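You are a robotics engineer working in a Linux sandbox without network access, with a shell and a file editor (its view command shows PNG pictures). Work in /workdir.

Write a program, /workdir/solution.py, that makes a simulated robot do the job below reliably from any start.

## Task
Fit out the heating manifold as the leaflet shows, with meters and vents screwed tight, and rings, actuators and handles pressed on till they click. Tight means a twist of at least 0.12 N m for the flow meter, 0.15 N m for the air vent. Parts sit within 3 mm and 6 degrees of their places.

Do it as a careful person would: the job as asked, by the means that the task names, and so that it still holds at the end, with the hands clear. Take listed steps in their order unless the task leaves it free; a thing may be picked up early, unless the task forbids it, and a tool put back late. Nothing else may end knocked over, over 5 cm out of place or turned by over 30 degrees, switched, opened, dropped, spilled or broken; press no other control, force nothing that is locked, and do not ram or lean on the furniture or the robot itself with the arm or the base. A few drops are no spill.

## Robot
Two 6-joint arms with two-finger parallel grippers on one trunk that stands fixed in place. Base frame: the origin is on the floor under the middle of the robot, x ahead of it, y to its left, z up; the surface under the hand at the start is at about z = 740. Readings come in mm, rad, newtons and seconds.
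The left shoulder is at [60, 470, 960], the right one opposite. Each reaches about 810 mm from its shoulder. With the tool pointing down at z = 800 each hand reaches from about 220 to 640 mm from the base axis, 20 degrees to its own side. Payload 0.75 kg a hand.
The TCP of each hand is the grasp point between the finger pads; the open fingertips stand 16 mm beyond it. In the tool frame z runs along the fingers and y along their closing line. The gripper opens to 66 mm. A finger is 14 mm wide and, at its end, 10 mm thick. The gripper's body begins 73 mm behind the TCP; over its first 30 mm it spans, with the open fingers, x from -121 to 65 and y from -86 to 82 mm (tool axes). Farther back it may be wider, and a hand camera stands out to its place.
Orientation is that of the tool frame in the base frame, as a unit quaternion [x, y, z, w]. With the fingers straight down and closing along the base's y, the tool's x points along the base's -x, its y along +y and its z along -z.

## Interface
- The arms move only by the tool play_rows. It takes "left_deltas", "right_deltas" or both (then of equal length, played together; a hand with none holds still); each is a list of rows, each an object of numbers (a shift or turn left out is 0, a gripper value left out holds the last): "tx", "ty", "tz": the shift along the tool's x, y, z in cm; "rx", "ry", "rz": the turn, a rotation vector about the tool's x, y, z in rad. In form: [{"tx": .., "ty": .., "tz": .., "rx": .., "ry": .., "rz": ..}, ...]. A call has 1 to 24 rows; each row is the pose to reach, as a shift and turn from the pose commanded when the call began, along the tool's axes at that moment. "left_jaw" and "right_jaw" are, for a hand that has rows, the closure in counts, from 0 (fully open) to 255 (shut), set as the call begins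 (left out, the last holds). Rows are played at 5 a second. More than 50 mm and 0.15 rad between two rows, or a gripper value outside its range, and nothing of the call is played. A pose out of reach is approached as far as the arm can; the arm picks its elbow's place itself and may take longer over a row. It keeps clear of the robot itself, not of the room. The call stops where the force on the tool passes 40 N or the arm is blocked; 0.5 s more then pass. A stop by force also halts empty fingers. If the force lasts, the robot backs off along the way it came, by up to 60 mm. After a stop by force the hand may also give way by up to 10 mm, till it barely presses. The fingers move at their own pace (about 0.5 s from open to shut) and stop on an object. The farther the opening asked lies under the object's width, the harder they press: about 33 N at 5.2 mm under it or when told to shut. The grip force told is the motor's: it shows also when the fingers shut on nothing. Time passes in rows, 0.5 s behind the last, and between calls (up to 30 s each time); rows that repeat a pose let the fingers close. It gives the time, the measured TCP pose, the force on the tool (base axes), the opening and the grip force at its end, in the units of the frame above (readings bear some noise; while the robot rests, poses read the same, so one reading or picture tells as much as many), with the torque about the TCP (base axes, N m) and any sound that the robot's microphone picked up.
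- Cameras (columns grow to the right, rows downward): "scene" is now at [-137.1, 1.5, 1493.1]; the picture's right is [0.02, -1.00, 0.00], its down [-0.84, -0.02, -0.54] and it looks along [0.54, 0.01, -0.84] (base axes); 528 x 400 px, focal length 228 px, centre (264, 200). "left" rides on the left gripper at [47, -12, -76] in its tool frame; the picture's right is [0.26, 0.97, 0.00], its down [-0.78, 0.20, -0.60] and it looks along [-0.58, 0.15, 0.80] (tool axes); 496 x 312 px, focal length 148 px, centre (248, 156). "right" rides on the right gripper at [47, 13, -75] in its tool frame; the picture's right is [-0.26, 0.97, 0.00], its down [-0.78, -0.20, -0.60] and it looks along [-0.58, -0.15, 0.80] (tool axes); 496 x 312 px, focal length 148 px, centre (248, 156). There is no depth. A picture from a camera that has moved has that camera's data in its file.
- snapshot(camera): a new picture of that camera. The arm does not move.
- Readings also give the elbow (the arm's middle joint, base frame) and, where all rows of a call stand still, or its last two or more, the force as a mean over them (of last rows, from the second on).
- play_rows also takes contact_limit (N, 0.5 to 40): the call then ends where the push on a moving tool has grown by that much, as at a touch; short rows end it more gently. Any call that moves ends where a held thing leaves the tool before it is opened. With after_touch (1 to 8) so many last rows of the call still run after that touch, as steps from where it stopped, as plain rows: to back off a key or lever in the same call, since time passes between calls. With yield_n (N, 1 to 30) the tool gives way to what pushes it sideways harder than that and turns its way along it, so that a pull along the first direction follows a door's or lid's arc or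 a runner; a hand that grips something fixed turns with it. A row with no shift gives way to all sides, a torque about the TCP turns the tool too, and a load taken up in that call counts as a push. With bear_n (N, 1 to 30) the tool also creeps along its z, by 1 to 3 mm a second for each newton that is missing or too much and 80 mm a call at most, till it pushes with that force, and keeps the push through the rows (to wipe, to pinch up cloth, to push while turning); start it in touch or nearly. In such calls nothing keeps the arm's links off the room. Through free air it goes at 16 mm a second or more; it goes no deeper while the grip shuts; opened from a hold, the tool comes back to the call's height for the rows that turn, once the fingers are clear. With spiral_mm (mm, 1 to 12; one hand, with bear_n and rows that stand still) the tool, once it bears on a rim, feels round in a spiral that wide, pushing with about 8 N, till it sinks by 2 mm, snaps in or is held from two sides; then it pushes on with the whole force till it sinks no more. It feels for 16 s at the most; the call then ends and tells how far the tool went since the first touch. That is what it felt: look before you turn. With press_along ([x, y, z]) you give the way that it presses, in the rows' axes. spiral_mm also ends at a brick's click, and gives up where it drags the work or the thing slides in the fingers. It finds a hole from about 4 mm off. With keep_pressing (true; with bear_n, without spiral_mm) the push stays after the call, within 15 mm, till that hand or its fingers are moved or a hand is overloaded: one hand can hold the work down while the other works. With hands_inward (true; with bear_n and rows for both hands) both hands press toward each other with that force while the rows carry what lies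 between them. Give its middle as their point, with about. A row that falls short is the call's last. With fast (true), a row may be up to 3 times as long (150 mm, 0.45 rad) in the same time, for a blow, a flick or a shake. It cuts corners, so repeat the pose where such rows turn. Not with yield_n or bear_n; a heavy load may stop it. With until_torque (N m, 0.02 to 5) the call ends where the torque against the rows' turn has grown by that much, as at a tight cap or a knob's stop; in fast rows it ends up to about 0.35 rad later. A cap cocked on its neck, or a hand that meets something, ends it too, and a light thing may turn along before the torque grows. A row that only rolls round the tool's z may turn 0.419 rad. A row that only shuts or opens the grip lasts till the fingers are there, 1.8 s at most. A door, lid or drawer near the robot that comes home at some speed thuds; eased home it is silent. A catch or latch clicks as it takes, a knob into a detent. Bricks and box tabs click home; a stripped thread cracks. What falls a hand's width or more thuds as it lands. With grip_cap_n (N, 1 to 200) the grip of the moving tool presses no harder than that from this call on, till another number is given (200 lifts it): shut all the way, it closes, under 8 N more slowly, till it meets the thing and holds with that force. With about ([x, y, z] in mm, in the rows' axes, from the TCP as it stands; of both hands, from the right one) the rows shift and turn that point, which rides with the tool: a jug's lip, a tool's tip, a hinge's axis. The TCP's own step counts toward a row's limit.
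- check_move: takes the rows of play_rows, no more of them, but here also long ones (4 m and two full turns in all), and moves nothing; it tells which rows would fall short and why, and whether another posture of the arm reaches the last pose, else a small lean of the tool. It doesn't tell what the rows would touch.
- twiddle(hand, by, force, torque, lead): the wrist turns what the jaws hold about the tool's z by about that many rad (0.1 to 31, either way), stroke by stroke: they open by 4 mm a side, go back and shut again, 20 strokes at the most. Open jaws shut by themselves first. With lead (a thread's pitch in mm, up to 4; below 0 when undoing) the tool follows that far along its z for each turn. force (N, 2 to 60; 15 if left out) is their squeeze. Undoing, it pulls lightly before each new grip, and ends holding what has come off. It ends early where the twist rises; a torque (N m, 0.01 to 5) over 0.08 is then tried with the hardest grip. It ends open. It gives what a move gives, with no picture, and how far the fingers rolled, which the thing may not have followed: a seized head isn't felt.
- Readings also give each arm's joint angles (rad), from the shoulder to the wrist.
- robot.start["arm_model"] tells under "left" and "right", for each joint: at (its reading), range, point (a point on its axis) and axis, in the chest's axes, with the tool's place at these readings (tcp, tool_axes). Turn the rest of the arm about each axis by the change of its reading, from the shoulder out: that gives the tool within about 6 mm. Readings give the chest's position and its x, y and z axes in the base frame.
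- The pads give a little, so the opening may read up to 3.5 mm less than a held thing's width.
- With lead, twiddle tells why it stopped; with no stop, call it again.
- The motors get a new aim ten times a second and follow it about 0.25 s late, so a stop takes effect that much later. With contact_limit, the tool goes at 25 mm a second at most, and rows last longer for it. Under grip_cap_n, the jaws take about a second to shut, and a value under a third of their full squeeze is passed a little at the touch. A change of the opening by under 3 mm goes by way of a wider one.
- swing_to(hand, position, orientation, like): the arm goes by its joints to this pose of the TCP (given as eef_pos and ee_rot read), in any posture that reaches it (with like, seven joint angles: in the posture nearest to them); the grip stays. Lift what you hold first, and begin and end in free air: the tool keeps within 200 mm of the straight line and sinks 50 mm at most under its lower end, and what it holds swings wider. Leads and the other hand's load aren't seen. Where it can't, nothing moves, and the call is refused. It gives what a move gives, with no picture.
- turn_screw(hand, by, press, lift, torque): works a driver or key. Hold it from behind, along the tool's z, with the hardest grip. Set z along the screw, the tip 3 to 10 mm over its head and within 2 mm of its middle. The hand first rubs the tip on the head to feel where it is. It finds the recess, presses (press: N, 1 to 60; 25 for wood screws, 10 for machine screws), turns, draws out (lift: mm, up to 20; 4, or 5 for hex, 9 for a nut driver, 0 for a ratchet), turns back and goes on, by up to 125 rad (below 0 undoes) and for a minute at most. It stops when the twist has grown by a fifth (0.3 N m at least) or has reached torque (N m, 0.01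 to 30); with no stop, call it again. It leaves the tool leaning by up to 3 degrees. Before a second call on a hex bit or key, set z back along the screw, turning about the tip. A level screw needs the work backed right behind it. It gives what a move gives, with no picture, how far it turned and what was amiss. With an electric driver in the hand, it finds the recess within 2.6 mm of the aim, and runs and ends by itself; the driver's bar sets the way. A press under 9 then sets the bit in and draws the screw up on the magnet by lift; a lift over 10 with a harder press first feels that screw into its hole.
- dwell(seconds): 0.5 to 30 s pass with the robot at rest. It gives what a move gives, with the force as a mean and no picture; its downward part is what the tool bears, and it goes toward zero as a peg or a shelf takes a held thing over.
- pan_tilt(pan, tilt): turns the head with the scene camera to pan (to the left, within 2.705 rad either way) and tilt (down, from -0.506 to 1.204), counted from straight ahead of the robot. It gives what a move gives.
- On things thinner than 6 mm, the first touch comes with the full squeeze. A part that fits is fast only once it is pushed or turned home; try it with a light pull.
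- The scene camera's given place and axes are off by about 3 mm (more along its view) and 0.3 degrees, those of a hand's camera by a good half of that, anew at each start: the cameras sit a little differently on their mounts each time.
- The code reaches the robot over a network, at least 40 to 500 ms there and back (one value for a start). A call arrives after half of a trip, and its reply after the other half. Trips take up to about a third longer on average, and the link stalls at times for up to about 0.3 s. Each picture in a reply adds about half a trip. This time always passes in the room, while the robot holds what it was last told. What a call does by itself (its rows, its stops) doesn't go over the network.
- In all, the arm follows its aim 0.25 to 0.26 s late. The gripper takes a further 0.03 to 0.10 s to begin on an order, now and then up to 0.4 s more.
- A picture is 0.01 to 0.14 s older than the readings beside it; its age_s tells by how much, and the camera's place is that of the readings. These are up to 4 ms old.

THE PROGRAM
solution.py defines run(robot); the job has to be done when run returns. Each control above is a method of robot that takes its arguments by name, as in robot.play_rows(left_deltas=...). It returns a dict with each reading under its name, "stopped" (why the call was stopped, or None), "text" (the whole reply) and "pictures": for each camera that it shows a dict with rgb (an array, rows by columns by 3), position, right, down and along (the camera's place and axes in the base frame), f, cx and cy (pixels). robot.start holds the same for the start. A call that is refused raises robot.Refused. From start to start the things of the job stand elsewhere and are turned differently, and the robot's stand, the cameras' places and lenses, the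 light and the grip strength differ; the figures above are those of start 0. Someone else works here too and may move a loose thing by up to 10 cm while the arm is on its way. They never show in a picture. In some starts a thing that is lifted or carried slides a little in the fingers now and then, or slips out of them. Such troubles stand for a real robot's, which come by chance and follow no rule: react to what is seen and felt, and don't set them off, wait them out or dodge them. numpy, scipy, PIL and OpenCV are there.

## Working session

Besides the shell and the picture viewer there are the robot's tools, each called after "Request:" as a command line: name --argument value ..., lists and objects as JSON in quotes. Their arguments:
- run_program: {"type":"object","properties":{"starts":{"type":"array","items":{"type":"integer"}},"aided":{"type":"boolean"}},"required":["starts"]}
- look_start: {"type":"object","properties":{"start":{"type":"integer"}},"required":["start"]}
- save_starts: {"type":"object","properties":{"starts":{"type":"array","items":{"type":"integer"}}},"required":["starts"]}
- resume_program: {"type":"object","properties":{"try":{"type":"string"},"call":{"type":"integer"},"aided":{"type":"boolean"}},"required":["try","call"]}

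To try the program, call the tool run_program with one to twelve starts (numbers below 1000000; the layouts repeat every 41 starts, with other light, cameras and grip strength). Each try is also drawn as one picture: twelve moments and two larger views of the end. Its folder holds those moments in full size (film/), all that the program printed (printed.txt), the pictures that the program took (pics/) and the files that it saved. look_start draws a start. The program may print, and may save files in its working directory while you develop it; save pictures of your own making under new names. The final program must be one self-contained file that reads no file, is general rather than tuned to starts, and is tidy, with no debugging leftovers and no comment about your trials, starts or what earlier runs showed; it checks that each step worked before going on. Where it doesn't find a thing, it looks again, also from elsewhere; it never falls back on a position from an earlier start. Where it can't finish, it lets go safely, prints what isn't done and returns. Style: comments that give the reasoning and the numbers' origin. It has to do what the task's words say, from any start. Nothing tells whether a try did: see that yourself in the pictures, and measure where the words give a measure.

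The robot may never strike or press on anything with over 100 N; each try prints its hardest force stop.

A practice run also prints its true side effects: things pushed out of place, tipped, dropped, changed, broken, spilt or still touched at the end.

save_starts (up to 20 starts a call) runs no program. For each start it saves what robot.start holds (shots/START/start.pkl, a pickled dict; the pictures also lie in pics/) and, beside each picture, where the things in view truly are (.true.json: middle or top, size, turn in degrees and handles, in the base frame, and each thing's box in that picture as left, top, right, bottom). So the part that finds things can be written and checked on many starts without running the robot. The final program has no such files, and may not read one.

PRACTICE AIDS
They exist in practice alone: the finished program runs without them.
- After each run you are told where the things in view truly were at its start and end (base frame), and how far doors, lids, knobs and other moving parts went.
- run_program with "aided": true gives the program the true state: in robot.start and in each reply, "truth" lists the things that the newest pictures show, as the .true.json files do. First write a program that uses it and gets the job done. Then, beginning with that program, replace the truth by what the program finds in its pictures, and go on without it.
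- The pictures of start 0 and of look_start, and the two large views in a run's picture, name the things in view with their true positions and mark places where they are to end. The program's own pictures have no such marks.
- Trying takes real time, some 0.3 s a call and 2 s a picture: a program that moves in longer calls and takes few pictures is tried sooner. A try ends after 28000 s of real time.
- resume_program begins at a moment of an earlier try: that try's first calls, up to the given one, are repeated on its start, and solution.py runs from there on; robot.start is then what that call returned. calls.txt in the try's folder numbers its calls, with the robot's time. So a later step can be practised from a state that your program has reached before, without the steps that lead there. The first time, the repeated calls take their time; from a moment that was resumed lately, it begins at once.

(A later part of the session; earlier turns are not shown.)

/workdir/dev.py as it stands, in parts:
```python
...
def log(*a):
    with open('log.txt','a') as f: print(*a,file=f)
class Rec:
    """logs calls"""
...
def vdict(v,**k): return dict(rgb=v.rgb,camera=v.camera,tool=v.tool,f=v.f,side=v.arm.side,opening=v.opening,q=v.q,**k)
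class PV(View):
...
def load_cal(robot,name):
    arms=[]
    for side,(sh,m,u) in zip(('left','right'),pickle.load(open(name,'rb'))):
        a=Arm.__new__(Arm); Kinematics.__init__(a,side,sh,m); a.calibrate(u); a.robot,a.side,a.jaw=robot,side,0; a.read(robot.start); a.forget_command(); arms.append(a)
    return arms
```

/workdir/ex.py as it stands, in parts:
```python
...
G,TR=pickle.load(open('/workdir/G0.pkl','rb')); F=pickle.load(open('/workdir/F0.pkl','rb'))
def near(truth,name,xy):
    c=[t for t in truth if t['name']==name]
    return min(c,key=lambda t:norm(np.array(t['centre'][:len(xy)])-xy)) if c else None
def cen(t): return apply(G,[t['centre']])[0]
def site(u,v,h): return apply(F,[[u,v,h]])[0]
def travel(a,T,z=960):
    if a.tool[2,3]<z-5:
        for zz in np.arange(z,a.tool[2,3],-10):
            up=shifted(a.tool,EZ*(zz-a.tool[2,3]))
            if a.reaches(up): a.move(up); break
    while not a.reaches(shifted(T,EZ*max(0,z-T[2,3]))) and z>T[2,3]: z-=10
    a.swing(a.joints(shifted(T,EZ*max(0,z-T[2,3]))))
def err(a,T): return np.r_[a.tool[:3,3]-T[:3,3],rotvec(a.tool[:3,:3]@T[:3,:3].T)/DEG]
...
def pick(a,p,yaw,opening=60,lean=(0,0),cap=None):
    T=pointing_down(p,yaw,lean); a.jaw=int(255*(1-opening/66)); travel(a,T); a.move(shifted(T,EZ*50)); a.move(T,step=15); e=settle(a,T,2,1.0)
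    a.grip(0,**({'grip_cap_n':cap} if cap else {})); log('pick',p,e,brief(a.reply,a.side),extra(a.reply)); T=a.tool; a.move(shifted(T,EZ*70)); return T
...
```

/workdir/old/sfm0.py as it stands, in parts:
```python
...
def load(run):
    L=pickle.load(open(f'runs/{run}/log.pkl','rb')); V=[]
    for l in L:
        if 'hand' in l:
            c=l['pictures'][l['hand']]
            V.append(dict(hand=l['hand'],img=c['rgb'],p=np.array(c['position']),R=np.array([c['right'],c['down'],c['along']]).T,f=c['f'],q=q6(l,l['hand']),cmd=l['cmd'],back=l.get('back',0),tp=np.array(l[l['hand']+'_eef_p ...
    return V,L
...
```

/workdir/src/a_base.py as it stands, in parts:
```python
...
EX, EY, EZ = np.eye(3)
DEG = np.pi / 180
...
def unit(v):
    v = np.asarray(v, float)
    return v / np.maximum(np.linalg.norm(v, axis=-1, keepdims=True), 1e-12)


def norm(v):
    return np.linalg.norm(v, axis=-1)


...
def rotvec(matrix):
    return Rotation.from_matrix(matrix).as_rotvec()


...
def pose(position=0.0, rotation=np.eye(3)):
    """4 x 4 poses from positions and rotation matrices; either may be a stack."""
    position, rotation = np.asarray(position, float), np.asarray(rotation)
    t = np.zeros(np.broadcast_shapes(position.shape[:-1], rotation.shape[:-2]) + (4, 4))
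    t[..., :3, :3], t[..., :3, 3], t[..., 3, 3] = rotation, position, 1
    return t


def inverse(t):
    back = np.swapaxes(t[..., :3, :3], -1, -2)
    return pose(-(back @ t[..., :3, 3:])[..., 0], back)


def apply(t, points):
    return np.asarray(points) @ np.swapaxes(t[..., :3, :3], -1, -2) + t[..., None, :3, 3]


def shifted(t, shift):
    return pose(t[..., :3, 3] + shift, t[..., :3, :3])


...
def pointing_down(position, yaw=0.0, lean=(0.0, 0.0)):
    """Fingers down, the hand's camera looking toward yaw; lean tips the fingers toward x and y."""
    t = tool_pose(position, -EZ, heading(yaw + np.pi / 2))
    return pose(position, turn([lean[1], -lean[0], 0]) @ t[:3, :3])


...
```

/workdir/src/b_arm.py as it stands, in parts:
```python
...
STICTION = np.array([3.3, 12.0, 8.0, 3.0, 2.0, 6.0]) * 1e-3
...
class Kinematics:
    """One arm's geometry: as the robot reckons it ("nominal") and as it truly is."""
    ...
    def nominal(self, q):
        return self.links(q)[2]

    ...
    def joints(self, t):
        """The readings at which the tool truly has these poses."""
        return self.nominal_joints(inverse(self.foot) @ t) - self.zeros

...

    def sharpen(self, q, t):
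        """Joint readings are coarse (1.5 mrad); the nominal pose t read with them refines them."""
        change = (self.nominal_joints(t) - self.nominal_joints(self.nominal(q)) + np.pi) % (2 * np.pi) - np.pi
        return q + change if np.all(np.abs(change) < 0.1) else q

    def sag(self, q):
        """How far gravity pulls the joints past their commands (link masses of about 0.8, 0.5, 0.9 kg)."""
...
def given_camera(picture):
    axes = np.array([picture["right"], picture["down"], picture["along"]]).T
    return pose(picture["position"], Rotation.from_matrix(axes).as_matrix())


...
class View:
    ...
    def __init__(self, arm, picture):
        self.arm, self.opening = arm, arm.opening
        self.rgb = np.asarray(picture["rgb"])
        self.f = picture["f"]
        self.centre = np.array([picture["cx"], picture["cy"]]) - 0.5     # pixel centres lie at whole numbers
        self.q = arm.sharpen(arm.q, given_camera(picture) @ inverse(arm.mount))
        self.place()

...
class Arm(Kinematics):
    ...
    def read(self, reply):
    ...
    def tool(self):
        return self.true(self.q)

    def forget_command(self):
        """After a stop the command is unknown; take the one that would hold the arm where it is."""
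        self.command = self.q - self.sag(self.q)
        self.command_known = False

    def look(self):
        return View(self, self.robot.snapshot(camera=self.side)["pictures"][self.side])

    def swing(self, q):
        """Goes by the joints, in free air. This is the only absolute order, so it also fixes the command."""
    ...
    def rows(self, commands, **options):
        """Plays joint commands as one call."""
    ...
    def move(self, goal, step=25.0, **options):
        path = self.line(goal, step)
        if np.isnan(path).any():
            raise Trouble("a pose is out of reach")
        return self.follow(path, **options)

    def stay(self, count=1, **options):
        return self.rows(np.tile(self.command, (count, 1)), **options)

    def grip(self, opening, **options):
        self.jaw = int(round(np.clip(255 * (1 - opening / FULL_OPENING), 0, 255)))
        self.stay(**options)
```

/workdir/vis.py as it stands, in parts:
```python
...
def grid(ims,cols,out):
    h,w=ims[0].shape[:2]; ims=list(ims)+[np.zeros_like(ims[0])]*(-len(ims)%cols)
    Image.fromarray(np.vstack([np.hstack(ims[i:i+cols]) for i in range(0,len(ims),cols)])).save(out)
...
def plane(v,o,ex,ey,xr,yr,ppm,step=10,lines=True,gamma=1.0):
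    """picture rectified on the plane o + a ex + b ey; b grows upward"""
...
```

```bash
cd /workdir; cut -c1-200 runs/011_start0/log.txt; cat > t7.py <<'E'
from vis import *
D=[PV(d) for d in pickle.load(open('runs/011_start0/views.pkl','rb'))]
names=[]
for v in D:
    if not v.tag.startswith('own') and v.tag not in names: names.append(v.tag)
ims=[]
for n in names:
    v=[v for v in D if v.tag==n][1]; T=v.other; z=T[:3,2]; ex=unit(np.cross(z,T[:3,3]+20*z-v.eye))
    print(n,norm(v.eye-T[:3,3]),(v.eye-T[:3,3])@z)
    ims.append(plane(v,T[:3,3],ex,-z,(-30,30),(-70,15),7,step=10,gamma=.7))
grid(ims,4,'v/a.png')
grid([v.rgb for v in D if v.tag.startswith('own')],3,'v/b.png')
E
python t7.py
```

```text
pick [ 541.53 -146.81  757.  ] [ 0.92  0.29  0.2   0.12 -0.18 -0.01] None | F [-1.3, -1.5, -0.2] M [-0.03, 0.05, 0.04] w 28.7 g 32.6 right joints allow a turn about the tool's z of: [4.014, -2.094]
pick [ 423.77 -171.96  762.  ] [-1.17  3.66  0.52  0.43 -0.26  0.06] None | F [-6.4, -2.9, 17.7] M [-0.07, 0.04, -0.01] w 37.0 g 32.9 right joints allow a turn about the tool's z of: [3.84, -2.094]
pick [308.4  -31.07 780.  ] [-1.56 -2.9  -2.27 -0.63  0.35  0.09] None | F [-1.8, -3.2, 0.0] M [0.04, 0.0, 0.0] w 37.4 g 33.3 right joints allow a turn about the tool's z of: [1.92, -4.014]
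pick [ 344.64 -158.72  799.  ] [-1.94 -1.78 -1.52 -0.54  0.52  0.06] None | F [-0.9, -1.2, 2.8] M [-0.09, 0.12, 0.02] w 30.1 g 32.9 right joints allow a turn about the tool's z of: [3.665, -2.269]
pick [385.27 -17.32 779.  ] [-0.09  0.16 -0.73 -0.08  0.09  0.22] None | F [0.9, 0.8, 5.5] M [-0.04, -0.04, 0.0] w 12.9 g 32.8 right joints allow a turn about the tool's z of: [4.363, -1.745]
pick [357.54  57.41 820.  ] [-0.92  3.07 -2.22  0.45  0.04  0.03] None | F [-2.8, 2.9, 0.6] M [0.03, -0.05, 0.02] w 13.8 g 33.2 left joints allow a turn about the tool's z of: [3.84, -2.094]
pick [362.06 107.46 787.  ] [ 0.34  0.45 -1.4  -0.02 -0.    0.09] None | F [0.4, -0.5, 3.0] M [0.01, 0.0, -0.02] w 21.4 g 32.5 left joints allow a turn about the tool's z of: [2.269, -3.665]
Traceback (most recent call last):
  File "solution.py", line 25, in run
    T=pick(a,p,yaw if 'therm' not in name else 0,50); show(a,b,name,below); put(a,T,50); park(a)
                                                      ~~~~^^^^^^^^^^^^^^^^
  File "solution.py", line 11, in show
    travel(a,Ta,1000); a.move(Ta); out.append(vdict(a.look(),tag='own '+name,truth=robot.truth))
    ~~~~~~^^^^^^^^^^^
  File "/workdir/ex.py", line 14, in travel
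    a.swing(a.joints(shifted(T,EZ*max(0,z-T[2,3]))))
    ~~~~~~~^^^^^^^^^^^^^^^^^^^^^^^^^^^^^^^^^^^^^^^^^
  File "/workdir/src/b_arm.py", line 196, in swing
    raise Trouble("a swing was stopped: %s" % self.reply["stopped"])
a_base.Trouble: a swing was stopped: stopped (left hand): the held thing left the tool; the commanded pose is now the measured one

pick [497.41 277.78 793.  ] [ 0.73  0.14 -0.14 -0.26 -0.3   0.13] None | F [-1.2, 1.6, 5.1] M [-0.06, 0.01, 0.05] w 38.5 g 33.0 left joints allow a turn about the tool's z of: [3.316, -2.618]
lock ring 94.18410140764078 9.430822460018232
inlet cap 92.73317688216544 11.11925482644573
dial thermometer 93.84728370626158 18.553721033548946
air vent 97.1938835756432 28.73629396475539
blue wing handle 92.57090213563653 10.75653677999524
flow meter 100.68278397861224 30.782617343997472
valve actuator 97.13901188974599 20.770463217228006
```

View /workdir/v/a.png

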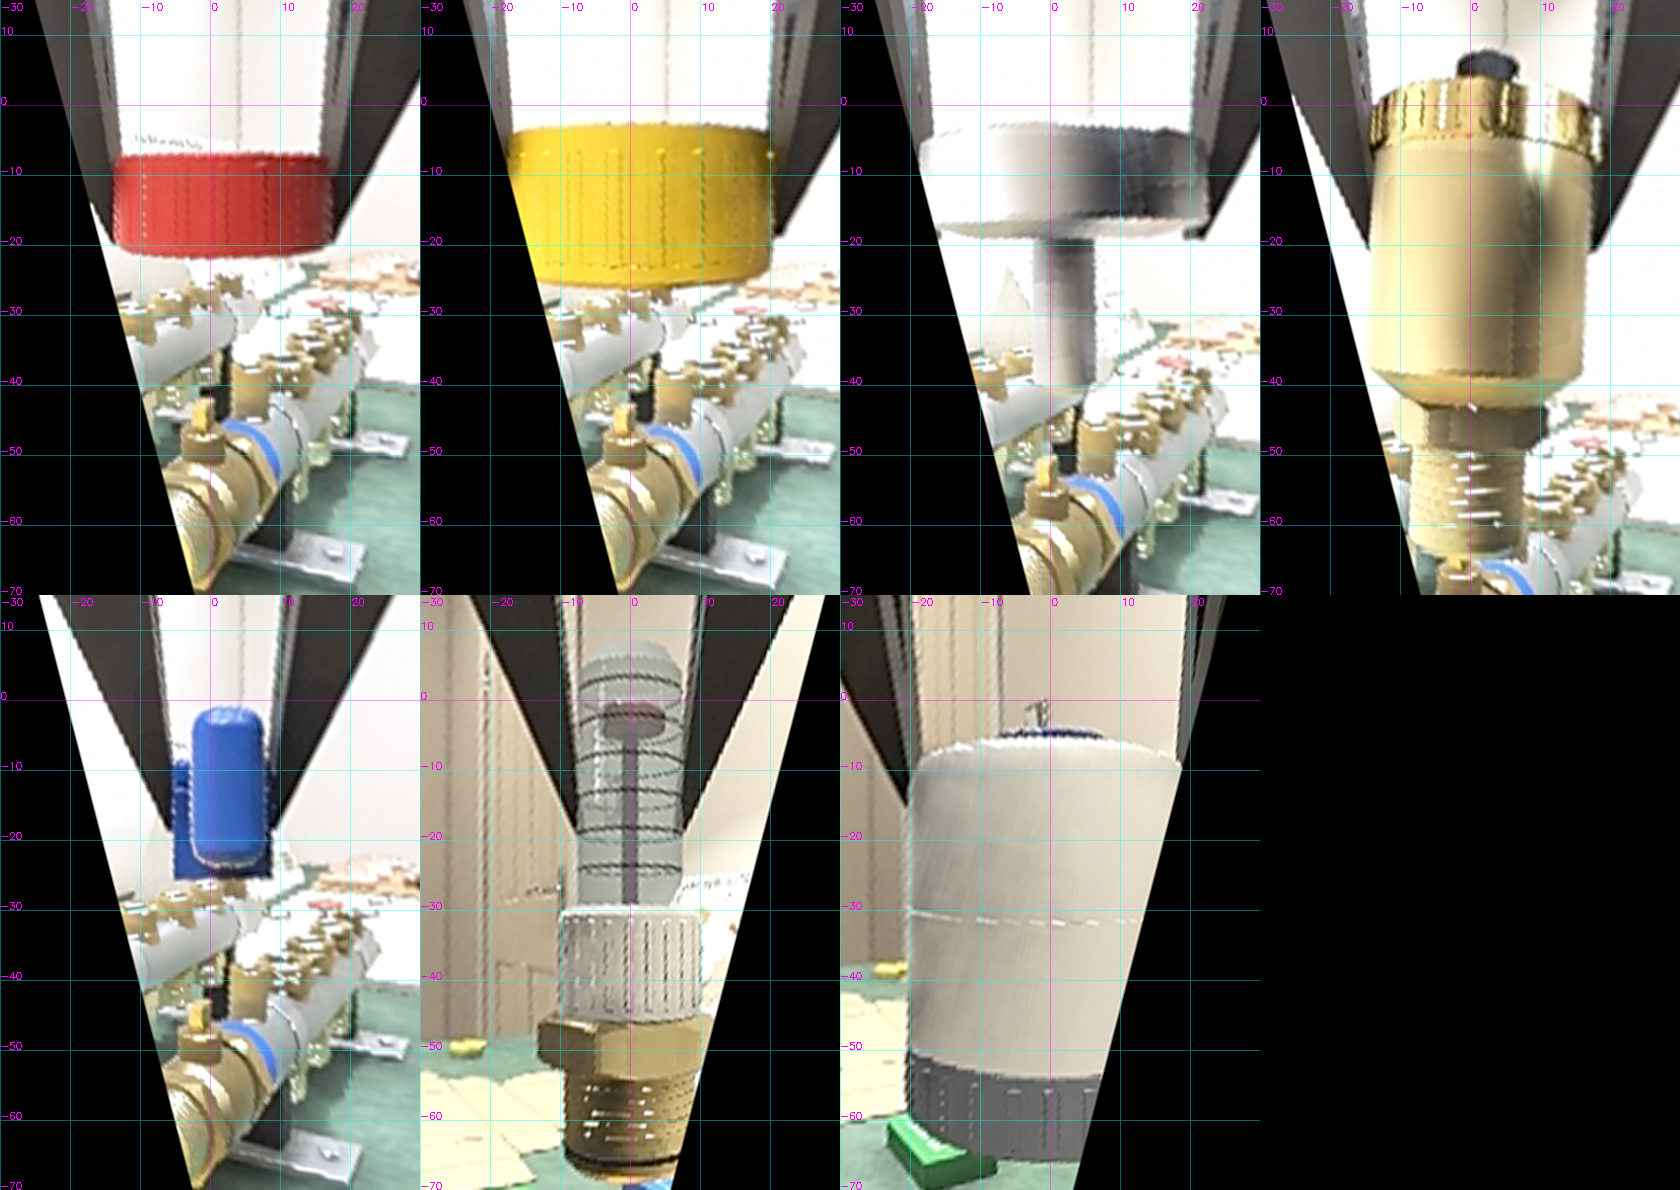

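View /workdir/v/b.png

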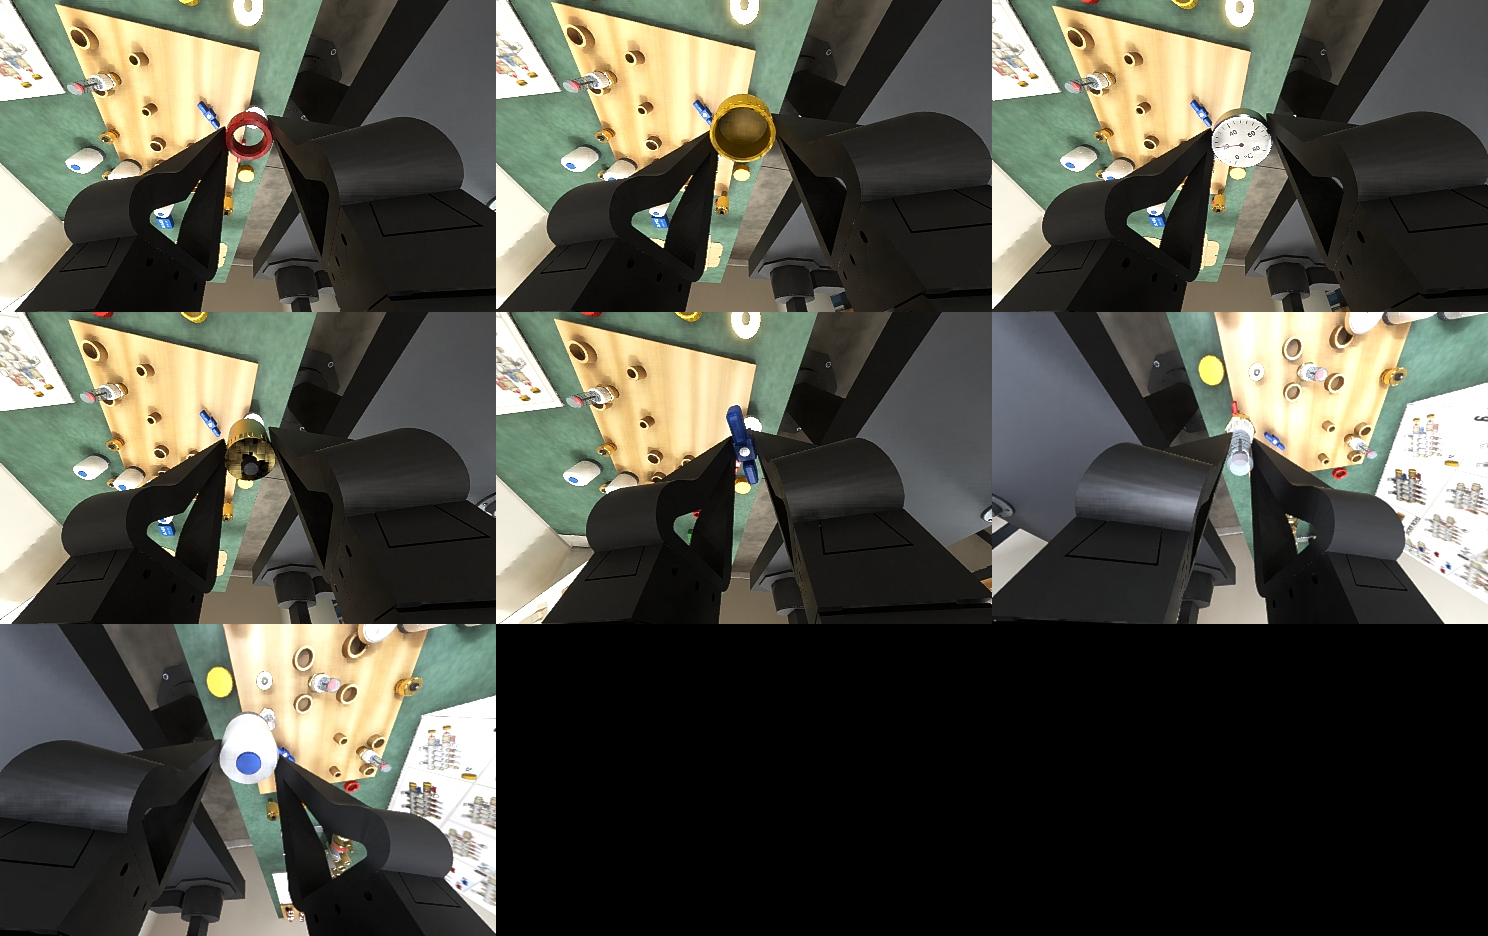

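```bash
cd /workdir; cat > solution.py <<'E'
import sys; sys.path.insert(0,'/workdir')
from ex import *
def run(robot):
    robot=Rec(robot); L,R=load_cal(robot,'/workdir/runs/007_start0/cal.pkl'); out=[]
    T=pointing_down(site(0,0,230),1.57); R.swing(R.joints(T)); c0=R.command.copy()
    def rec(tag): out.append((tag,R.command.copy(),R.q.copy(),np.array(R.reply['right_joint angles'])[MOVING_JOINTS],R.force,R.moment))
    rec('swing')
    for i in range(5): R.stay(); rec('stay')
    for i in range(3): R.read(robot.dwell(seconds=1)); rec('dwell')
    for k in list(range(1,16))+list(range(14,-16,-1))+list(range(-14,1)):
        R.rows((c0+k*.002)[None]); rec('ramp')
    rng=np.random.default_rng(0)
    for i in range(60):
        R.rows((c0+rng.normal(0,.02,6))[None]); rec('rand')
    for i in range(40):
        R.rows(np.linspace(R.command,c0+rng.normal(0,.02,6),6)[1:]); rec('slow')
    pickle.dump(out,open('log.pkl','wb'))
E
```

```text
(no output)
```

Request:
resume_program --try "007_start0" --call 101

```text
start 0: the program ran to its end; ended at 316 s after 169 calls; force stops 0; side effects: none; picture: runs/012_start0/film.png
truly, at the start (base frame, mm): valve insert middle [364.0, 105.0, 769.0], turned 51.0 degrees; valve insert middle [621.0, 183.0, 755.0], turned -154.0 degrees; valve insert middle [571.0, 57.0, 769.0], turned -51.0 degrees; dial thermometer middle [499.0, 139.0, 771.0], turned 95.0 degrees; inlet cap middle [296.0, 119.0, 750.0], turned 94.0 degrees; dial thermometer middle [309.0, -33.0, 757.0], turned 104.0 degrees; inlet cap middle [423.0, -175.0, 750.0], turned 18.0 degrees; flow meter middle [359.0, 55.0, 790.0], turned 101.0 degrees; lock ring middle [403.0, 259.0, 746.0], turned -105.0 degrees; valve actuator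 middle [559.0, 140.0, 780.0], turned 136.0 degrees; flow meter middle [438.0, 90.0, 790.0], turned 116.0 degrees; lock ring middle [336.0, 255.0, 746.0], turned -111.0 degrees; valve actuator middle [501.0, 274.0, 766.0], turned 127.0 degrees; flow meter middle [537.0, -48.0, 790.0], turned -70.0 degrees; lock ring middle [541.0, -151.0, 746.0], turned 156.0 degrees; valve actuator middle [643.0, 130.0, 766.0], turned -13.0 degrees
truly, at the end (base frame, mm): valve insert middle [364.0, 105.0, 769.0], turned 51.0 degrees; valve insert middle [621.0, 183.0, 755.0], turned -154.0 degrees; valve insert middle [571.0, 57.0, 769.0], turned -51.0 degrees; dial thermometer middle [499.0, 139.0, 771.0], turned 95.0 degrees; inlet cap middle [296.0, 119.0, 750.0], turned 94.0 degrees; dial thermometer middle [309.0, -33.0, 757.0], turned 104.0 degrees; inlet cap middle [423.0, -175.0, 750.0], turned 18.0 degrees; flow meter middle [359.0, 55.0, 790.0], turned 101.0 degrees; lock ring middle [403.0, 259.0, 746.0], turned -105.0 degrees; valve actuator middle [559.0, 140.0, 780.0], turned 136.0 degrees; flow meter middle [438.0, 90.0, 790.0], turned 116.0 degrees; lock ring middle [336.0, 255.0, 746.0], turned -111.0 degrees; valve actuator middle [501.0, 274.0, 766.0], turned 127.0 degrees; flow meter middle [537.0, -48.0, 790.0], turned -70.0 degrees; lock ring middle [541.0, -151.0, 746.0], turned 156.0 degrees; valve actuator middle [643.0, 130.0, 766.0], turned -13.0 degrees
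```

```bash
cd /workdir; python - <<'E'
from ex import *
np.set_printoptions(precision=1)
o=pickle.load(open('runs/012_start0/log.pkl','rb')); c0=o[0][1]
for i,(t,c,q,raw,f,m) in enumerate(o[:69]):
    if t!='ramp' or i%2==0 or i<24: print(t,'%5.1f'%((c-c0)[0]*1e3),(q-c0)*1e3,f)
E
```

```text
swing   0.0 [-4.2  4.9 18.3 -0.5  0.9  3.9] [-2.7  0.  -0.9]
stay   0.0 [-4.3  2.9 20.6  0.  -3.9  2.2] [-2.6 -0.1 -1. ]
stay   0.0 [-4.2  3.5 19.4  0.  -3.3  2.4] [-2.3 -1.1 -0.1]
stay   0.0 [-3.8  4.4 17.5  0.  -2.3  2.7] [-2.4 -0.4  0.5]
stay   0.0 [-3.9  4.7 17.1  0.  -2.2  2.7] [-1.3  0.6 -0.2]
stay   0.0 [-3.7  5.4 15.9  0.  -1.6  2.8] [-1.8 -0.1 -0.3]
dwell   0.0 [-3.6  6.  14.7  0.  -1.   3. ] [-1.9 -0.3 -0.1]
dwell   0.0 [-3.4  6.6 13.5  0.1 -0.5  3.1] [-3.2 -0.4  0.3]
dwell   0.0 [-3.   5.5 15.  -0.5 -3.6  3.7] [-2.4 -0.2 -0.1]
ramp   2.0 [-2.3  8.1 14.5  0.7 -0.2  1.3] [-2.  -0.2 -0.3]
ramp   4.0 [ 0.6  6.9 16.1  0.7 -0.7  4.2] [-0.5 -0.3  0.1]
ramp   6.0 [ 0.3  9.8 14.7  4.8  2.8  5.8] [-0.4 -0.7  1.1]
ramp   8.0 [ 0.3 10.8 15.1  6.5  2.6  5.3] [-0.5 -0.4 -0.4]
ramp  10.0 [ 4.9 16.  16.3  7.5  6.1 11.1] [-1.2  0.6  0.4]
ramp  12.0 [ 6.  17.5 16.   9.9  8.7 11.6] [ 0.7 -0.1  0.5]
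ramp  14.0 [12.9 21.  17.5 10.4 10.7 18.4] [0.5 0.5 1.4]
ramp  16.0 [13.2 25.9 17.3 13.  17.1 18.1] [-0.6 -0.2  1.1]
ramp  18.0 [13.8 24.6 22.4 14.9 14.4 21. ] [0.5 0.1 1. ]
ramp  20.0 [13.3 24.8 26.8 20.1 13.  19.2] [0.1 0.2 0.4]
ramp  22.0 [17.8 27.6 26.4 18.5 21.  24.1] [-1.2 -0.4  0.9]
ramp  24.0 [18.9 29.7 27.1 22.1 20.4 25.7] [0.4 0.1 1.1]
ramp  26.0 [22.1 31.8 28.3 22.6 24.1 28.9] [-0.5  0.1  0.5]
ramp  28.0 [22.9 32.5 30.7 23.4 23.8 29.4] [ 1.1 -0.4  1. ]
ramp  30.0 [25.8 34.7 33.5 25.  24.2 31.8] [0.  0.2 0.4]
ramp  28.0 [26.1 39.2 31.1 25.4 29.3 32. ] [-1.  -0.1 -0.3]
ramp  24.0 [25.8 37.7 32.2 25.3 25.4 23.3] [-0.9 -0.9  0.4]
ramp  20.0 [25.4 38.  29.1 22.8 24.5 23.5] [-0.4 -0.1 -0.7]
ramp  16.0 [24.5 38.2 28.  16.8 19.5 21.3] [-0.1  0.4  0.1]
ramp  12.0 [18.  37.8 25.6 11.2 14.7 11.9] [ 0.8  0.6 -1.9]
ramp   8.0 [11.6 34.9 24.6  9.4  6.   8.7] [ 0.8  0.3 -0.8]
ramp   4.0 [ 9.1 33.  19.2  7.3  5.   5.4] [-0.5  0.2 -1.7]
ramp   0.0 [ 4.7 29.1 16.4  3.4  2.4  0.6] [-0.1  0.1 -0.3]
ramp  -4.0 [ 2.4 25.5 12.9 -2.  -1.  -1.8] [ 0.6 -0.6 -1.2]
ramp  -8.0 [-0.2 19.1  9.5 -4.  -6.7 -3.9] [ 0.1 -0.1 -1.2]
ramp -12.0 [ -6.5  16.4   4.6  -5.9  -7.4 -12.6] [-0.7  1.3 -0.8]
ramp -16.0 [ -7.6   8.6   1.4 -15.1 -19.1 -12.9] [ 0.8  0.  -1.3]
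ramp -20.0 [-16.1   5.7  -2.2 -15.  -20.  -22.9] [ 0.5 -0.8 -1.2]
ramp -24.0 [-17.8   1.4  -4.8 -20.6 -26.4 -23.3] [ 1.   0.5 -0.5]
ramp -28.0 [-22.9  -0.3 -11.8 -25.5 -28.4 -24.4] [-0.4  0.1 -1.2]
ramp -28.0 [-25.3  -2.2 -15.4 -25.2 -30.2 -29.7] [ 1.   0.4 -1. ]
ramp -24.0 [-23.9  -4.3 -15.9 -27.6 -24.2 -27.9] [2.3 0.3 0. ]
ramp -20.0 [-25.4  -5.4 -14.2 -21.2 -23.1 -30.8] [ 2.  -0.2  0.5]
ramp -16.0 [-24.1  -5.7  -8.  -16.4 -18.4 -26.4] [1.  0.1 0.2]
ramp -12.0 [-17.9  -4.8  -8.4 -13.8 -12.1 -19.5] [ 1.  -0.8  0.5]
ramp  -8.0 [-13.5  -4.2  -3.5 -10.5  -8.1 -13. ] [1.1 0.2 1.5]
ramp  -4.0 [-11.3  -3.    5.3  -3.7  -6.5  -9.5] [-0.3 -0.6  0.3]
ramp   0.0 [-7.1  0.5  8.7 -0.2 -4.  -3.2] [0.4 0.1 0.8]
```

```bash
cd /workdir; python - <<'E'
from ex import *
np.set_printoptions(precision=1)
o=pickle.load(open('runs/012_start0/log.pkl','rb')); c0=o[0][1]
sh,m,u=pickle.load(open('runs/007_start0/cal.pkl','rb'))[1]; K=Kinematics('right',sh,m); T0=K.nominal(c0)
for i,(t,c,q,raw,f,m) in enumerate(o[:20]):
    T=K.nominal(q); print(t,(q-c0)*1e3,(raw-c0)*1e3,T[:3,3]-T0[:3,3],rotvec(T[:3,:3]@T0[:3,:3].T)*1e3)
for tag in ('rand','slow'):
    I=[i for i,x in enumerate(o) if x[0]==tag]
    C=np.array([o[i][1] for i in I]); Q=np.array([o[i][2] for i in I]); P=np.array([o[i-1][2] for i in I]); E=[]
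    for j in range(6):
        best=None
        for s in np.arange(0,.02,.0005):
            for b in np.arange(-.01,.03,.0005):
                pr=np.clip(P[:,j],C[:,j]+b-s,C[:,j]+b+s); e=(Q[:,j]-pr); 
                if best is None or e.std()**2+e.mean()**2<best[0]: best=(e.std()**2+e.mean()**2,s,b,e)
        print(tag,j,'rms %.1f s %.1f b %.1f'%(best[0]**.5*1e3,best[1]*1e3,best[2]*1e3)); E.append(best[3])
    E=np.array(E).T; print(np.round(np.corrcoef(E.T),1)); T=K.nominal(c0+E); print((T[:,:3,3]-T0[:3,3]).std(0), rotvec(T[:,:3,:3]@T0[:3,:3].T).std(0)*1e3)
print(K.sag(c0)*1e3)
E
```

```text
swing [-4.2  4.9 18.3 -0.5  0.9  3.9] [-3.4  5.2 16.6 -1.1 -0.7  4. ] [-4.7 -2.7 -7.2] [-5.1 23.6 -8. ]
stay [-4.3  2.9 20.6  0.  -3.9  2.2] [-3.4  6.2 16.6 -1.1 -0.7  2. ] [-4.4 -2.6 -7.1] [-3.8 19.3 -6.6]
stay [-4.2  3.5 19.4  0.  -3.3  2.4] [-3.4  6.2 15.6 -1.1 -0.7  2. ] [-4.2 -2.5 -7. ] [-3.8 19.3 -6.6]
stay [-3.8  4.4 17.5  0.  -2.3  2.7] [-3.4  6.2 15.6 -1.1 -0.7  2. ] [-3.9 -2.3 -6.8] [-3.8 19.3 -6.6]
stay [-3.9  4.7 17.1  0.  -2.2  2.7] [-3.4  6.2 15.6 -1.1 -1.7  2. ] [-3.8 -2.3 -6.8] [-3.8 19.3 -6.6]
stay [-3.7  5.4 15.9  0.  -1.6  2.8] [-3.4  6.2 15.6 -1.1 -1.7  2. ] [-3.6 -2.2 -6.7] [-3.8 19.3 -6.6]
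dwell [-3.6  6.  14.7  0.  -1.   3. ] [-3.4  6.2 13.6 -1.1 -1.7  2. ] [-3.4 -2.1 -6.6] [-3.8 19.3 -6.6]
dwell [-3.4  6.6 13.5  0.1 -0.5  3.1] [-3.4  6.2 13.6 -1.1 -1.7  2. ] [-3.2 -2.  -6.5] [-3.8 19.3 -6.6]
dwell [-3.   5.5 15.  -0.5 -3.6  3.7] [-3.4  6.2 13.6 -1.1 -1.7  2. ] [-3.  -1.9 -6.5] [-3.8 16.4 -6.6]
ramp [-2.3  8.1 14.5  0.7 -0.2  1.3] [-1.4 10.2 11.6 -1.1 -0.7  2. ] [-3.6 -1.5 -7.4] [-3.7 22.1 -3.8]
ramp [ 0.6  6.9 16.1  0.7 -0.7  4.2] [-0.4 10.2 11.6 -1.1  1.3  6. ] [-4.2 -0.4 -7.4] [-3.7 22.1 -3.8]
ramp [ 0.3  9.8 14.7  4.8  2.8  5.8] [ 1.6 11.2 11.6  1.9  3.3  6. ] [-4.6  0.2 -8.1] [-0.8 27.7 -6.6]
ramp [ 0.3 10.8 15.1  6.5  2.6  5.3] [ 1.6 11.2 13.6  5.9  5.3  6. ] [-4.7  0.5 -8.6] [ 0.6 29.1 -6.6]
ramp [ 4.9 16.  16.3  7.5  6.1 11.1] [ 5.6 17.2 13.6  5.9  8.3 13. ] [ -6.1   2.3 -11. ] [-0.6 39.1 -8. ]
ramp [ 6.  17.5 16.   9.9  8.7 11.6] [ 6.6 18.2 13.6  8.9  8.3 13. ] [ -6.7   3.1 -11.5] [ 0.8 43.3 -8. ]
ramp [12.9 21.  17.5 10.4 10.7 18.4] [12.6 22.2 15.6  8.9 12.3 20. ] [ -8.1   5.7 -13.3] [-0.5 50.4 -8. ]
ramp [13.2 25.9 17.3 13.  17.1 18.1] [13.6 25.2 16.6 10.9 15.3 20. ] [ -9.4   6.1 -15.1] [-0.3 61.7 -8. ]
ramp [13.8 24.6 22.4 14.9 14.4 21. ] [13.6 25.2 20.6 13.9 15.3 20. ] [-10.4   6.5 -16. ] [  1.1  63.1 -10.8]
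ramp [13.3 24.8 26.8 20.1 13.  19.2] [13.6 27.2 23.6 17.9 13.3 18. ] [-11.5   7.1 -17.3] [  5.4  67.3 -10.8]
ramp [17.8 27.6 26.4 18.5 21.  24.1] [17.6 29.2 25.6 17.9 20.3 23. ] [-13.3   8.2 -18.2] [  1.3  77.2 -10.8]
rand 0 rms 2.3 s 5.5 b 0.0
rand 1 rms 2.6 s 11.5 b 14.5
rand 2 rms 3.4 s 9.5 b 14.0
rand 3 rms 2.1 s 4.0 b -0.5
rand 4 rms 3.8 s 2.5 b -2.0
rand 5 rms 2.9 s 5.0 b 0.0
[[ 1.   0.  -0.2 -0.3 -0.1  0.5]
 [ 0.   1.  -0.5 -0.   0.4  0.1]
 [-0.2 -0.5  1.   0.1 -0.6 -0.1]
 [-0.3 -0.   0.1  1.   0.1 -0.2]
 [-0.1  0.4 -0.6  0.1  1.  -0.1]
 [ 0.5  0.1 -0.1 -0.2 -0.1  1. ]]
[0.7 0.9 1. ] [2.  3.7 2.6]
slow 0 rms 1.8 s 6.0 b 0.0
slow 1 rms 1.9 s 10.0 b 16.5
slow 2 rms 3.0 s 8.0 b 10.0
slow 3 rms 2.5 s 2.0 b 0.5
slow 4 rms 2.7 s 2.5 b 1.0
slow 5 rms 2.5 s 4.5 b 1.0
[[ 1.   0.  -0.1 -0.6 -0.1  0.5]
 [ 0.   1.  -0.7  0.2  0.8 -0.1]
 [-0.1 -0.7  1.  -0.1 -0.8  0.1]
 [-0.6  0.2 -0.1  1.   0.3 -0.3]
 [-0.1  0.8 -0.8  0.3  1.  -0.1]
 [ 0.5 -0.1  0.1 -0.3 -0.1  1. ]]
[0.5 0.6 0.7] [2.3 3.  2.3]
[ 0.  17.1  8.  -0.  -0.   0. ]
```

```bash
cd /workdir; python - <<'E'
import pickle
s=pickle.load(open('shots/3/start.pkl','rb'))
print({k:v for k,v in s['pictures']['right'].items() if k!='rgb'})
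print({k:v for k,v in s.items() if k.startswith('right')})
E
```

```text
{'position': array([ 303.9,   -4.2, 1078.6]), 'right': array([ 0.2491,  0.9682, -0.0231]), 'down': array([ 0.7857, -0.188 ,  0.5894]), 'along': array([ 0.5663, -0.1649, -0.8075]), 'f': 148.2, 'cx': 248.0, 'cy': 156.0, 'age_s': 0.097}
{'right_eef_pos': [351.1, -17.8, 1003.4], 'right_ee_rot': [-0.004, 1.0, -0.01, -0.007], 'right_ft_force': [0.0, 1.1, -0.6], 'right_moment': [0.01, 0.0, -0.01], 'right_width': 65.9, 'right_finger_force': 0.1, 'right_joint angles': [0.998, 0.763, 0.0, 0.583, 0.002, 1.822, 0.99], 'right_elbow': [195.2, -263.1, 1135.6]}
```

```bash
cd /workdir; python - <<'E'
s=open('src/b_arm.py').read()
a=s.index('    def sharpen'); b=s.index('    def sag')
s=s[:a]+'''    def sharpen(self, q, t, angle_spread=6e-4):
        """Joint readings are coarse (steps of 1.5 mrad); the nominal pose t read with them (to 0.1 mm) refines them."""
        poses = self.nominal(q + np.vstack([np.zeros(6), 1e-5 * np.eye(6)]))
        misses = np.hstack([(poses[:, :3, 3] - t[:3, 3]) / 0.1, rotvec(poses[:, :3, :3] @ t[:3, :3].T) / angle_spread])
        slope = (misses[1:] - misses[0]) / 1e-5
        return q - np.linalg.solve(slope @ slope.T + np.eye(6) / 6e-4 ** 2, slope @ misses[0])

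'''+s[b:]
s=s.replace("given_camera(picture) @ inverse(arm.mount))","given_camera(picture) @ inverse(arm.mount), 1e-4)")
open('src/b_arm.py','w').write(s)
E
cat >> ex.py <<'E'
def extra(r): return ' '.join(l for l in r['text'].split('\n') if not l.startswith(('left_','right_','left j','right j','clock','chest','head','truth')))[:400]
Fi=inverse(F)
def state(a,name,tag,foot=None):
    t=near(a.robot.truth,name,a.tool[:3,3]); r=a.reply
    log('%-12s'%tag,'tcp',apply(Fi,a.tool[None,:3,3])[0].round(1),'part',None if t is None else (apply(Fi,cen(t)[None])[0].round(1).tolist(),t['yaw'],t['tilt']),'F',a.force,'M',a.moment,'w',a.opening,'|',extra(r))
def inhand(a,name):
    a.read(a.robot.dwell(seconds=.5)); v=a.look(); t=near(a.robot.truth,name,a.tool[:3,3]); c=apply(inverse(v.tool),cen(t)[None])[0]; log('inhand',name,c,t['tilt'],t['yaw']); return c
def over(a,c,half,s,gap,yaw):
    R0=pointing_down([0,0,0],yaw)[:3,:3]
    return pose(np.array(s)+EZ*(gap+half)-R0@c,R0)
def creep(a,goal,step=3,**k): return a.move(goal,step=step,**k)
def nudge(a,T,tol=.7,n=5):
    q=a.joints(T)
    for i in range(n):
        e=err(a,T)
        if norm(e[:2])<tol and abs(e[2])<1.5 and norm(e[3:])<.6: break
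        d=q-a.q; goal=np.where(np.abs(d)>.0012,q-a.sag(q)+STICTION*np.sign(d)*.9,a.command)
        if i: goal=np.where((np.abs(d)>.0012)&(np.sign(d)==np.sign(last)),a.command+.7*d,goal)
        last=d; a.rows(np.linspace(a.command,goal,3)[1:])
    log('nudge',i,err(a,T))
E
cat > solution.py <<'E'
import sys; sys.path.insert(0,'/workdir')
from ex import *
import traceback
def run(robot):
    robot=Rec(robot); L,R=load_cal(robot,'/workdir/runs/007_start0/cal.pkl'); out=[]
    robot.snapshot(camera='left')
    # thermometer
    n='dial thermometer'; t=near(TR,n,(309,-33)); p=cen(t); p[2]=774+3; pick(R,p,0,54)
    s=site(-100,-48,102); travel(R,over(R,np.array([0,0,20]),17,s,30,1.57),960); c=inhand(R,n)
    for off in ((0,0),(2,0),(0,3.),(4,0)):
        T=over(R,c,17,s+np.r_[off,0],6,1.57); R.move(shifted(T,EZ*10)); R.move(T,step=5); nudge(R,T); state(R,n,'above %s'%(off,))
        creep(R,shifted(T,-EZ*28),contact_limit=8); state(R,n,'down')
        if off!=(0,0):
            R.stay(2,bear_n=12,spiral_mm=6); state(R,n,'spiral')
        R.move(shifted(R.tool,EZ*35)); state(R,n,'up'); c=inhand(R,n)
    T=over(R,c,17,s,6,1.57); R.move(T,step=5); nudge(R,T); creep(R,shifted(T,-EZ*28),contact_limit=8); state(R,n,'down')
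    R.stay(8,bear_n=20); state(R,n,'bear'); R.grip(54); state(R,n,'open'); R.move(shifted(R.tool,EZ*60)); out.append(vdict(R.look())); state(R,n,'clear')
    log('CALL',robot.n)
    # vent
    n='air vent'; t=near(TR,n,(344,-161)); p=cen(t); p[2]=807-6; pick(R,p,1.57,50)
    s=site(100,-48,94); travel(R,over(R,np.array([0,0,28]),33.5,s,30,1.57),960); c=inhand(R,n)
    T=over(R,c,33.5,s,6,1.57); R.move(shifted(T,EZ*10)); R.move(T,step=5); nudge(R,T); state(R,n,'above')
    creep(R,shifted(T,-EZ*22),contact_limit=6); state(R,n,'down')
    R.stay(2,bear_n=10,spiral_mm=4); state(R,n,'spiral'); log('CALL',robot.n)
    for i in range(3):
        R.read(robot.twiddle(hand='right',by=6.3,force=25,torque=.2,lead=1.5)); R.forget_command(); R.jaw=0; state(R,n,'twiddle'); log(R.reply['clock'])
    R.grip(50); R.move(shifted(R.tool,EZ*60)); out.append(vdict(R.look())); state(R,n,'clear')
    # handle
    n='blue wing handle'; t=near(TR,n,(386,-20)); p=cen(t); p[2]=775+2; pick(R,p,132*DEG,40)
    s=site(-153,-48,101); travel(R,over(R,np.array([0,0,13]),10.5,s,30,1.57),960); c=inhand(R,n)
    T=over(R,c,10.5,s,5,1.578); R.move(shifted(T,EZ*10)); R.move(T,step=5); nudge(R,T); state(R,n,'above')
    creep(R,shifted(T,-EZ*18),contact_limit=6); state(R,n,'down')
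    R.stay(2,bear_n=20,spiral_mm=4); state(R,n,'spiral'); R.stay(8,bear_n=25); state(R,n,'bear')
    R.grip(40); R.move(shifted(R.tool,EZ*60)); out.append(vdict(R.look())); state(R,n,'clear')
    pickle.dump(out,open('views.pkl','wb'))
E
```

```text
(no output)
```

Request:
resume_program --try "007_start0" --call 101 --aided true

```text
start 0: the program crashed; ended at 258 s after 69 calls; force stops 0; side effects: none; picture: runs/013_start0/film.png
truly, at the start (base frame, mm): valve insert middle [364.0, 105.0, 769.0], turned 51.0 degrees; valve insert middle [621.0, 183.0, 755.0], turned -154.0 degrees; valve insert middle [571.0, 57.0, 769.0], turned -51.0 degrees; dial thermometer middle [499.0, 139.0, 771.0], turned 95.0 degrees; inlet cap middle [296.0, 119.0, 750.0], turned 94.0 degrees; dial thermometer middle [309.0, -33.0, 757.0], turned 104.0 degrees; inlet cap middle [423.0, -175.0, 750.0], turned 18.0 degrees; flow meter middle [359.0, 55.0, 790.0], turned 101.0 degrees; lock ring middle [403.0, 259.0, 746.0], turned -105.0 degrees; valve actuator middle [559.0, 140.0, 780.0], turned 136.0 degrees; flow meter middle [438.0, 90.0, 790.0], turned 116.0 degrees; lock ring middle [336.0, 255.0, 746.0], turned -111.0 degrees; valve actuator middle [501.0, 274.0, 766.0], turned 127.0 degrees; flow meter middle [537.0, -48.0, 790.0], turned -70.0 degrees; lock ring middle [541.0, -151.0, 746.0], turned 156.0 degrees; valve actuator middle [643.0, 130.0, 766.0], turned -13.0 degrees
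truly, at the end (base frame, mm): valve insert middle [364.0, 105.0, 769.0], turned 51.0 degrees; dial thermometer middle [499.0, 139.0, 771.0], turned 95.0 degrees; inlet cap middle [296.0, 119.0, 750.0], turned 94.0 degrees; flow meter middle [359.0, 55.0, 790.0], turned 101.0 degrees; lock ring middle [403.0, 259.0, 746.0], turned -105.0 degrees; valve actuator middle [559.0, 140.0, 780.0], turned 136.0 degrees; flow meter middle [438.0, 90.0, 790.0], turned 116.0 degrees; lock ring middle [336.0, 255.0, 746.0], turned -111.0 degrees; flow meter middle [537.0, -48.0, 790.0], turned -70.0 degrees; air vent middle [329.0, 197.0, 787.0], turned -59.0 degrees; red wing handle middle [320.0, 44.0, 764.0], turned 86.0 degrees; blue wing handle middle [386.0, -20.0, 764.0], turned -48.0 degrees; heating manifold middle [452.0, -360.0, 801.0], turned -90.0 degrees; brown site box right front ear middle [322.0, 562.0, 741.0], turned to -0.0 degrees (shut 90.0, open 0.0); brown site box right inner wall middle [404.0, 499.0, 741.0], turned to 0.0 degrees (shut 90.0, open 0.0); brown site box right wall top middle [404.0, 528.0, 741.0], turned to 0.0 degrees (shut 90.0, open 0.0)
truly, parts that move: brown site box right front ear turns from 90 (shut) to 0 (open) degrees: -0 at the start, -0 to -0 on the way, -0 at the end; brown site box right inner wall turns from 90 (shut) to 0 (open) degrees: 0 at the start, 0 to 0 on the way, 0 at the end; brown site box right wall top turns from 90 (shut) to 0 (open) degrees: 0 at the start, 0 to 0 on the way, 0 at the end
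Traceback (most recent call last):
  File "solution.py", line 22, in run
    T=over(R,c,33.5,s,6,1.57); R.move(shifted(T,EZ*10)); R.move(T,step=5); nudge(R,T); state(R,n,'above')
                               ~~~~~~^^^^^^^^^^^^^^^^^^
  File "/workdir/src/b_arm.py", line 234, in move
    raise Trouble("a pose is out of reach")
a_base.Trouble: a pose is out of reach
```

```bash
cd /workdir; cut -c1-520 runs/013_start0/log.txt
```

```text
pick [308.4  -31.07 777.  ] [-0.37 -0.45 -1.08 -0.2   0.08 -0.01] None | F [-1.1, -2.3, 0.1] M [0.02, 0.04, 0.05] w 37.3 g 33.3 
inhand dial thermometer [-1.33  0.65 19.56] 0 -165.0
nudge 2 [ 0.39 -0.23 -0.4  -0.05  0.02  0.07]
above (0, 0) tcp [-98.4 -47.  144.2] part ([-99.6, -48.0, 124.0], -166.0, 0) F [ 0.5  0.2 -1.2] M [-0.03  0.   -0.01] w 37.5 | 
down         tcp [-99.6 -47.5 118.1] part ([-100.6, -49.0, 98.0], -166.0, 0) F [-0.5  0.2  7. ] M [ 0.05  0.1  -0.05] w 37.5 | 
up           tcp [-100.3  -46.3  152.7] part ([-101.6, -48.0, 133.0], -166.0, 0) F [ 0.5 -1.  -2.1] M [0.04 0.01 0.  ] w 37.5 | 
inhand dial thermometer [-1.25  0.92 19.94] 0 -165.0
nudge 0 [-0.04  0.36 -0.53 -0.22  0.25  0.22]
above (2, 0) tcp [-99.1 -45.1 144.4] part ([-99.6, -46.0, 124.0], -165.0, 0) F [1.  0.7 0.5] M [0.   0.05 0.  ] w 37.5 | 
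down         tcp [-99.6 -47.8 133.3] part ([-100.6, -49.0, 113.0], -166.0, 1) F [ 0.8  1.7 -2.5] M [ 0.12 -0.13 -0.02] w 37.5 | stopped in row 6 (right hand): the force on the tool changed by as much as was asked; the commanded pose now lies on the row's line, as far along as the tool got
spiral       tcp [-98.9 -47.7 118. ] part ([-100.6, -49.0, 98.0], -163.0, 1) F [ 1.6 11.3  5. ] M [0.09 0.05 0.  ] w 37.5 | the right tool went since the first touch: [-0.6, -0.9, 0.1]
up           tcp [-74.2 -47.3 146.1] part ([-77.6, -48.9, 126.0], -165.0, 9) F [-1.2 -0.4 -1.5] M [ 0.   -0.01 -0.01] w 37.5 | 
inhand dial thermometer [-3.53  0.84 19.6 ] 9 -165.0
nudge 4 [ 0.84 -1.46  0.81 -0.63 -0.3   0.58]
above (0, 3.0) tcp [-98.  -46.3 145.4] part ([-100.6, -48.0, 125.0], -164.0, 9) F [-0.4 -0.5 -1.6] M [-0.01 -0.02  0.03] w 37.5 | 
down         tcp [-74.5 -46.6 115.9] part ([-77.6, -47.9, 96.0], -167.0, 8) F [0.  0.4 2.5] M [ 0.03 -0.02 -0.03] w 37.5 | stopped in row 10 (right hand): the force on the tool changed by as much as was asked; the commanded pose now lies on the row's line, as far along as the tool got
spiral       tcp [-75.5 -33.  111.9] part ([-79.6, -35.0, 93.0], -166.0, 14) F [-1.1 -1.6  9.1] M [-0.07  0.   -0.02] w 37.3 | the right tool went since the first touch: [11.7, 0.2, -3.6]
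up           tcp [-75.5 -36.7 137.1] part ([-78.6, -38.9, 118.0], -166.0, 14) F [ 0.4 -0.1 -1.9] M [-0.02  0.01  0.  ] w 37.3 | 
inhand dial thermometer [-4.57  1.05 19.5 ] 14 -166.0
nudge 4 [-1.58 -1.25 -1.12 -0.23  0.47  0.04]
above (4, 0) tcp [-94.2 -44.6 143.4] part ([-98.6, -46.0, 124.0], -164.0, 15) F [ 2.4  0.3 -1.1] M [-0.03  0.03 -0.01] w 37.3 | 
down         tcp [-92.7 -47.1 130.6] part ([-96.6, -49.0, 111.0], -164.0, 15) F [-1.2  0.4  1.2] M [-0.02 -0.06  0.01] w 37.3 | stopped in row 4 (right hand): the force on the tool changed by as much as was asked; the commanded pose now lies on the row's line, as far along as the tool got
spiral       tcp [-98.8 -48.2 117.7] part ([-99.6, -49.0, 98.0], -163.0, 2) F [-0.6  1.3  3.5] M [-0.05 -0.05  0.02] w 37.2 | the right tool went since the first touch: [-1.0, 5.8, -12.8] stopped in row 2 (right hand): it sank and bears again, or is held from two sides; the commanded pose is now the measured one
up           tcp [-98.6 -49.7 150.9] part ([-99.6, -51.0, 131.0], -163.0, 2) F [-1.2  0.1 -2.3] M [-0.04 -0.03 -0.02] w 37.2 | 
inhand dial thermometer [-1.6   0.54 19.23] 2 -163.0
nudge 0 [-0.13  0.23 -0.31  0.03  0.13  0.05]
down         tcp [-98.1 -48.3 117.8] part ([-99.6, -50.0, 98.0], -162.0, 3) F [0.4 1.4 1.5] M [-0.1  -0.04  0.02] w 37.2 | stopped in row 10 (right hand): the force on the tool changed by as much as was asked; the commanded pose now lies on the row's line, as far along as the tool got
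bear         tcp [-99.  -47.5 116.7] part ([-99.6, -49.0, 98.0], -161.0, 0) F [-7.5 -3.1 19.6] M [-0.09  0.18 -0.01] w 37.2 | 
open         tcp [-99.1 -47.9 116.9] part ([-99.6, -49.0, 98.0], -161.0, 0) F [ 0.1 -0.7 -0.2] M [ 0.07 -0.02  0.01] w 54.0 | 
clear        tcp [-97.5 -49.6 165.1] part ([-99.6, -49.0, 98.0], -161.0, 0) F [ 0.7 -0.8 -2.1] M [ 0.03 -0.02  0.02] w 54.0 | 
CALL 57
pick [ 344.64 -158.72  801.  ] [-1.14 -1.3  -2.61 -0.16  0.17 -0.21] None | F [1.2, 2.5, 4.4] M [-0.04, 0.04, 0.03] w 30.1 g 33.2 
inhand air vent [-689.47   81.35  172.03] 0 -59.0
```

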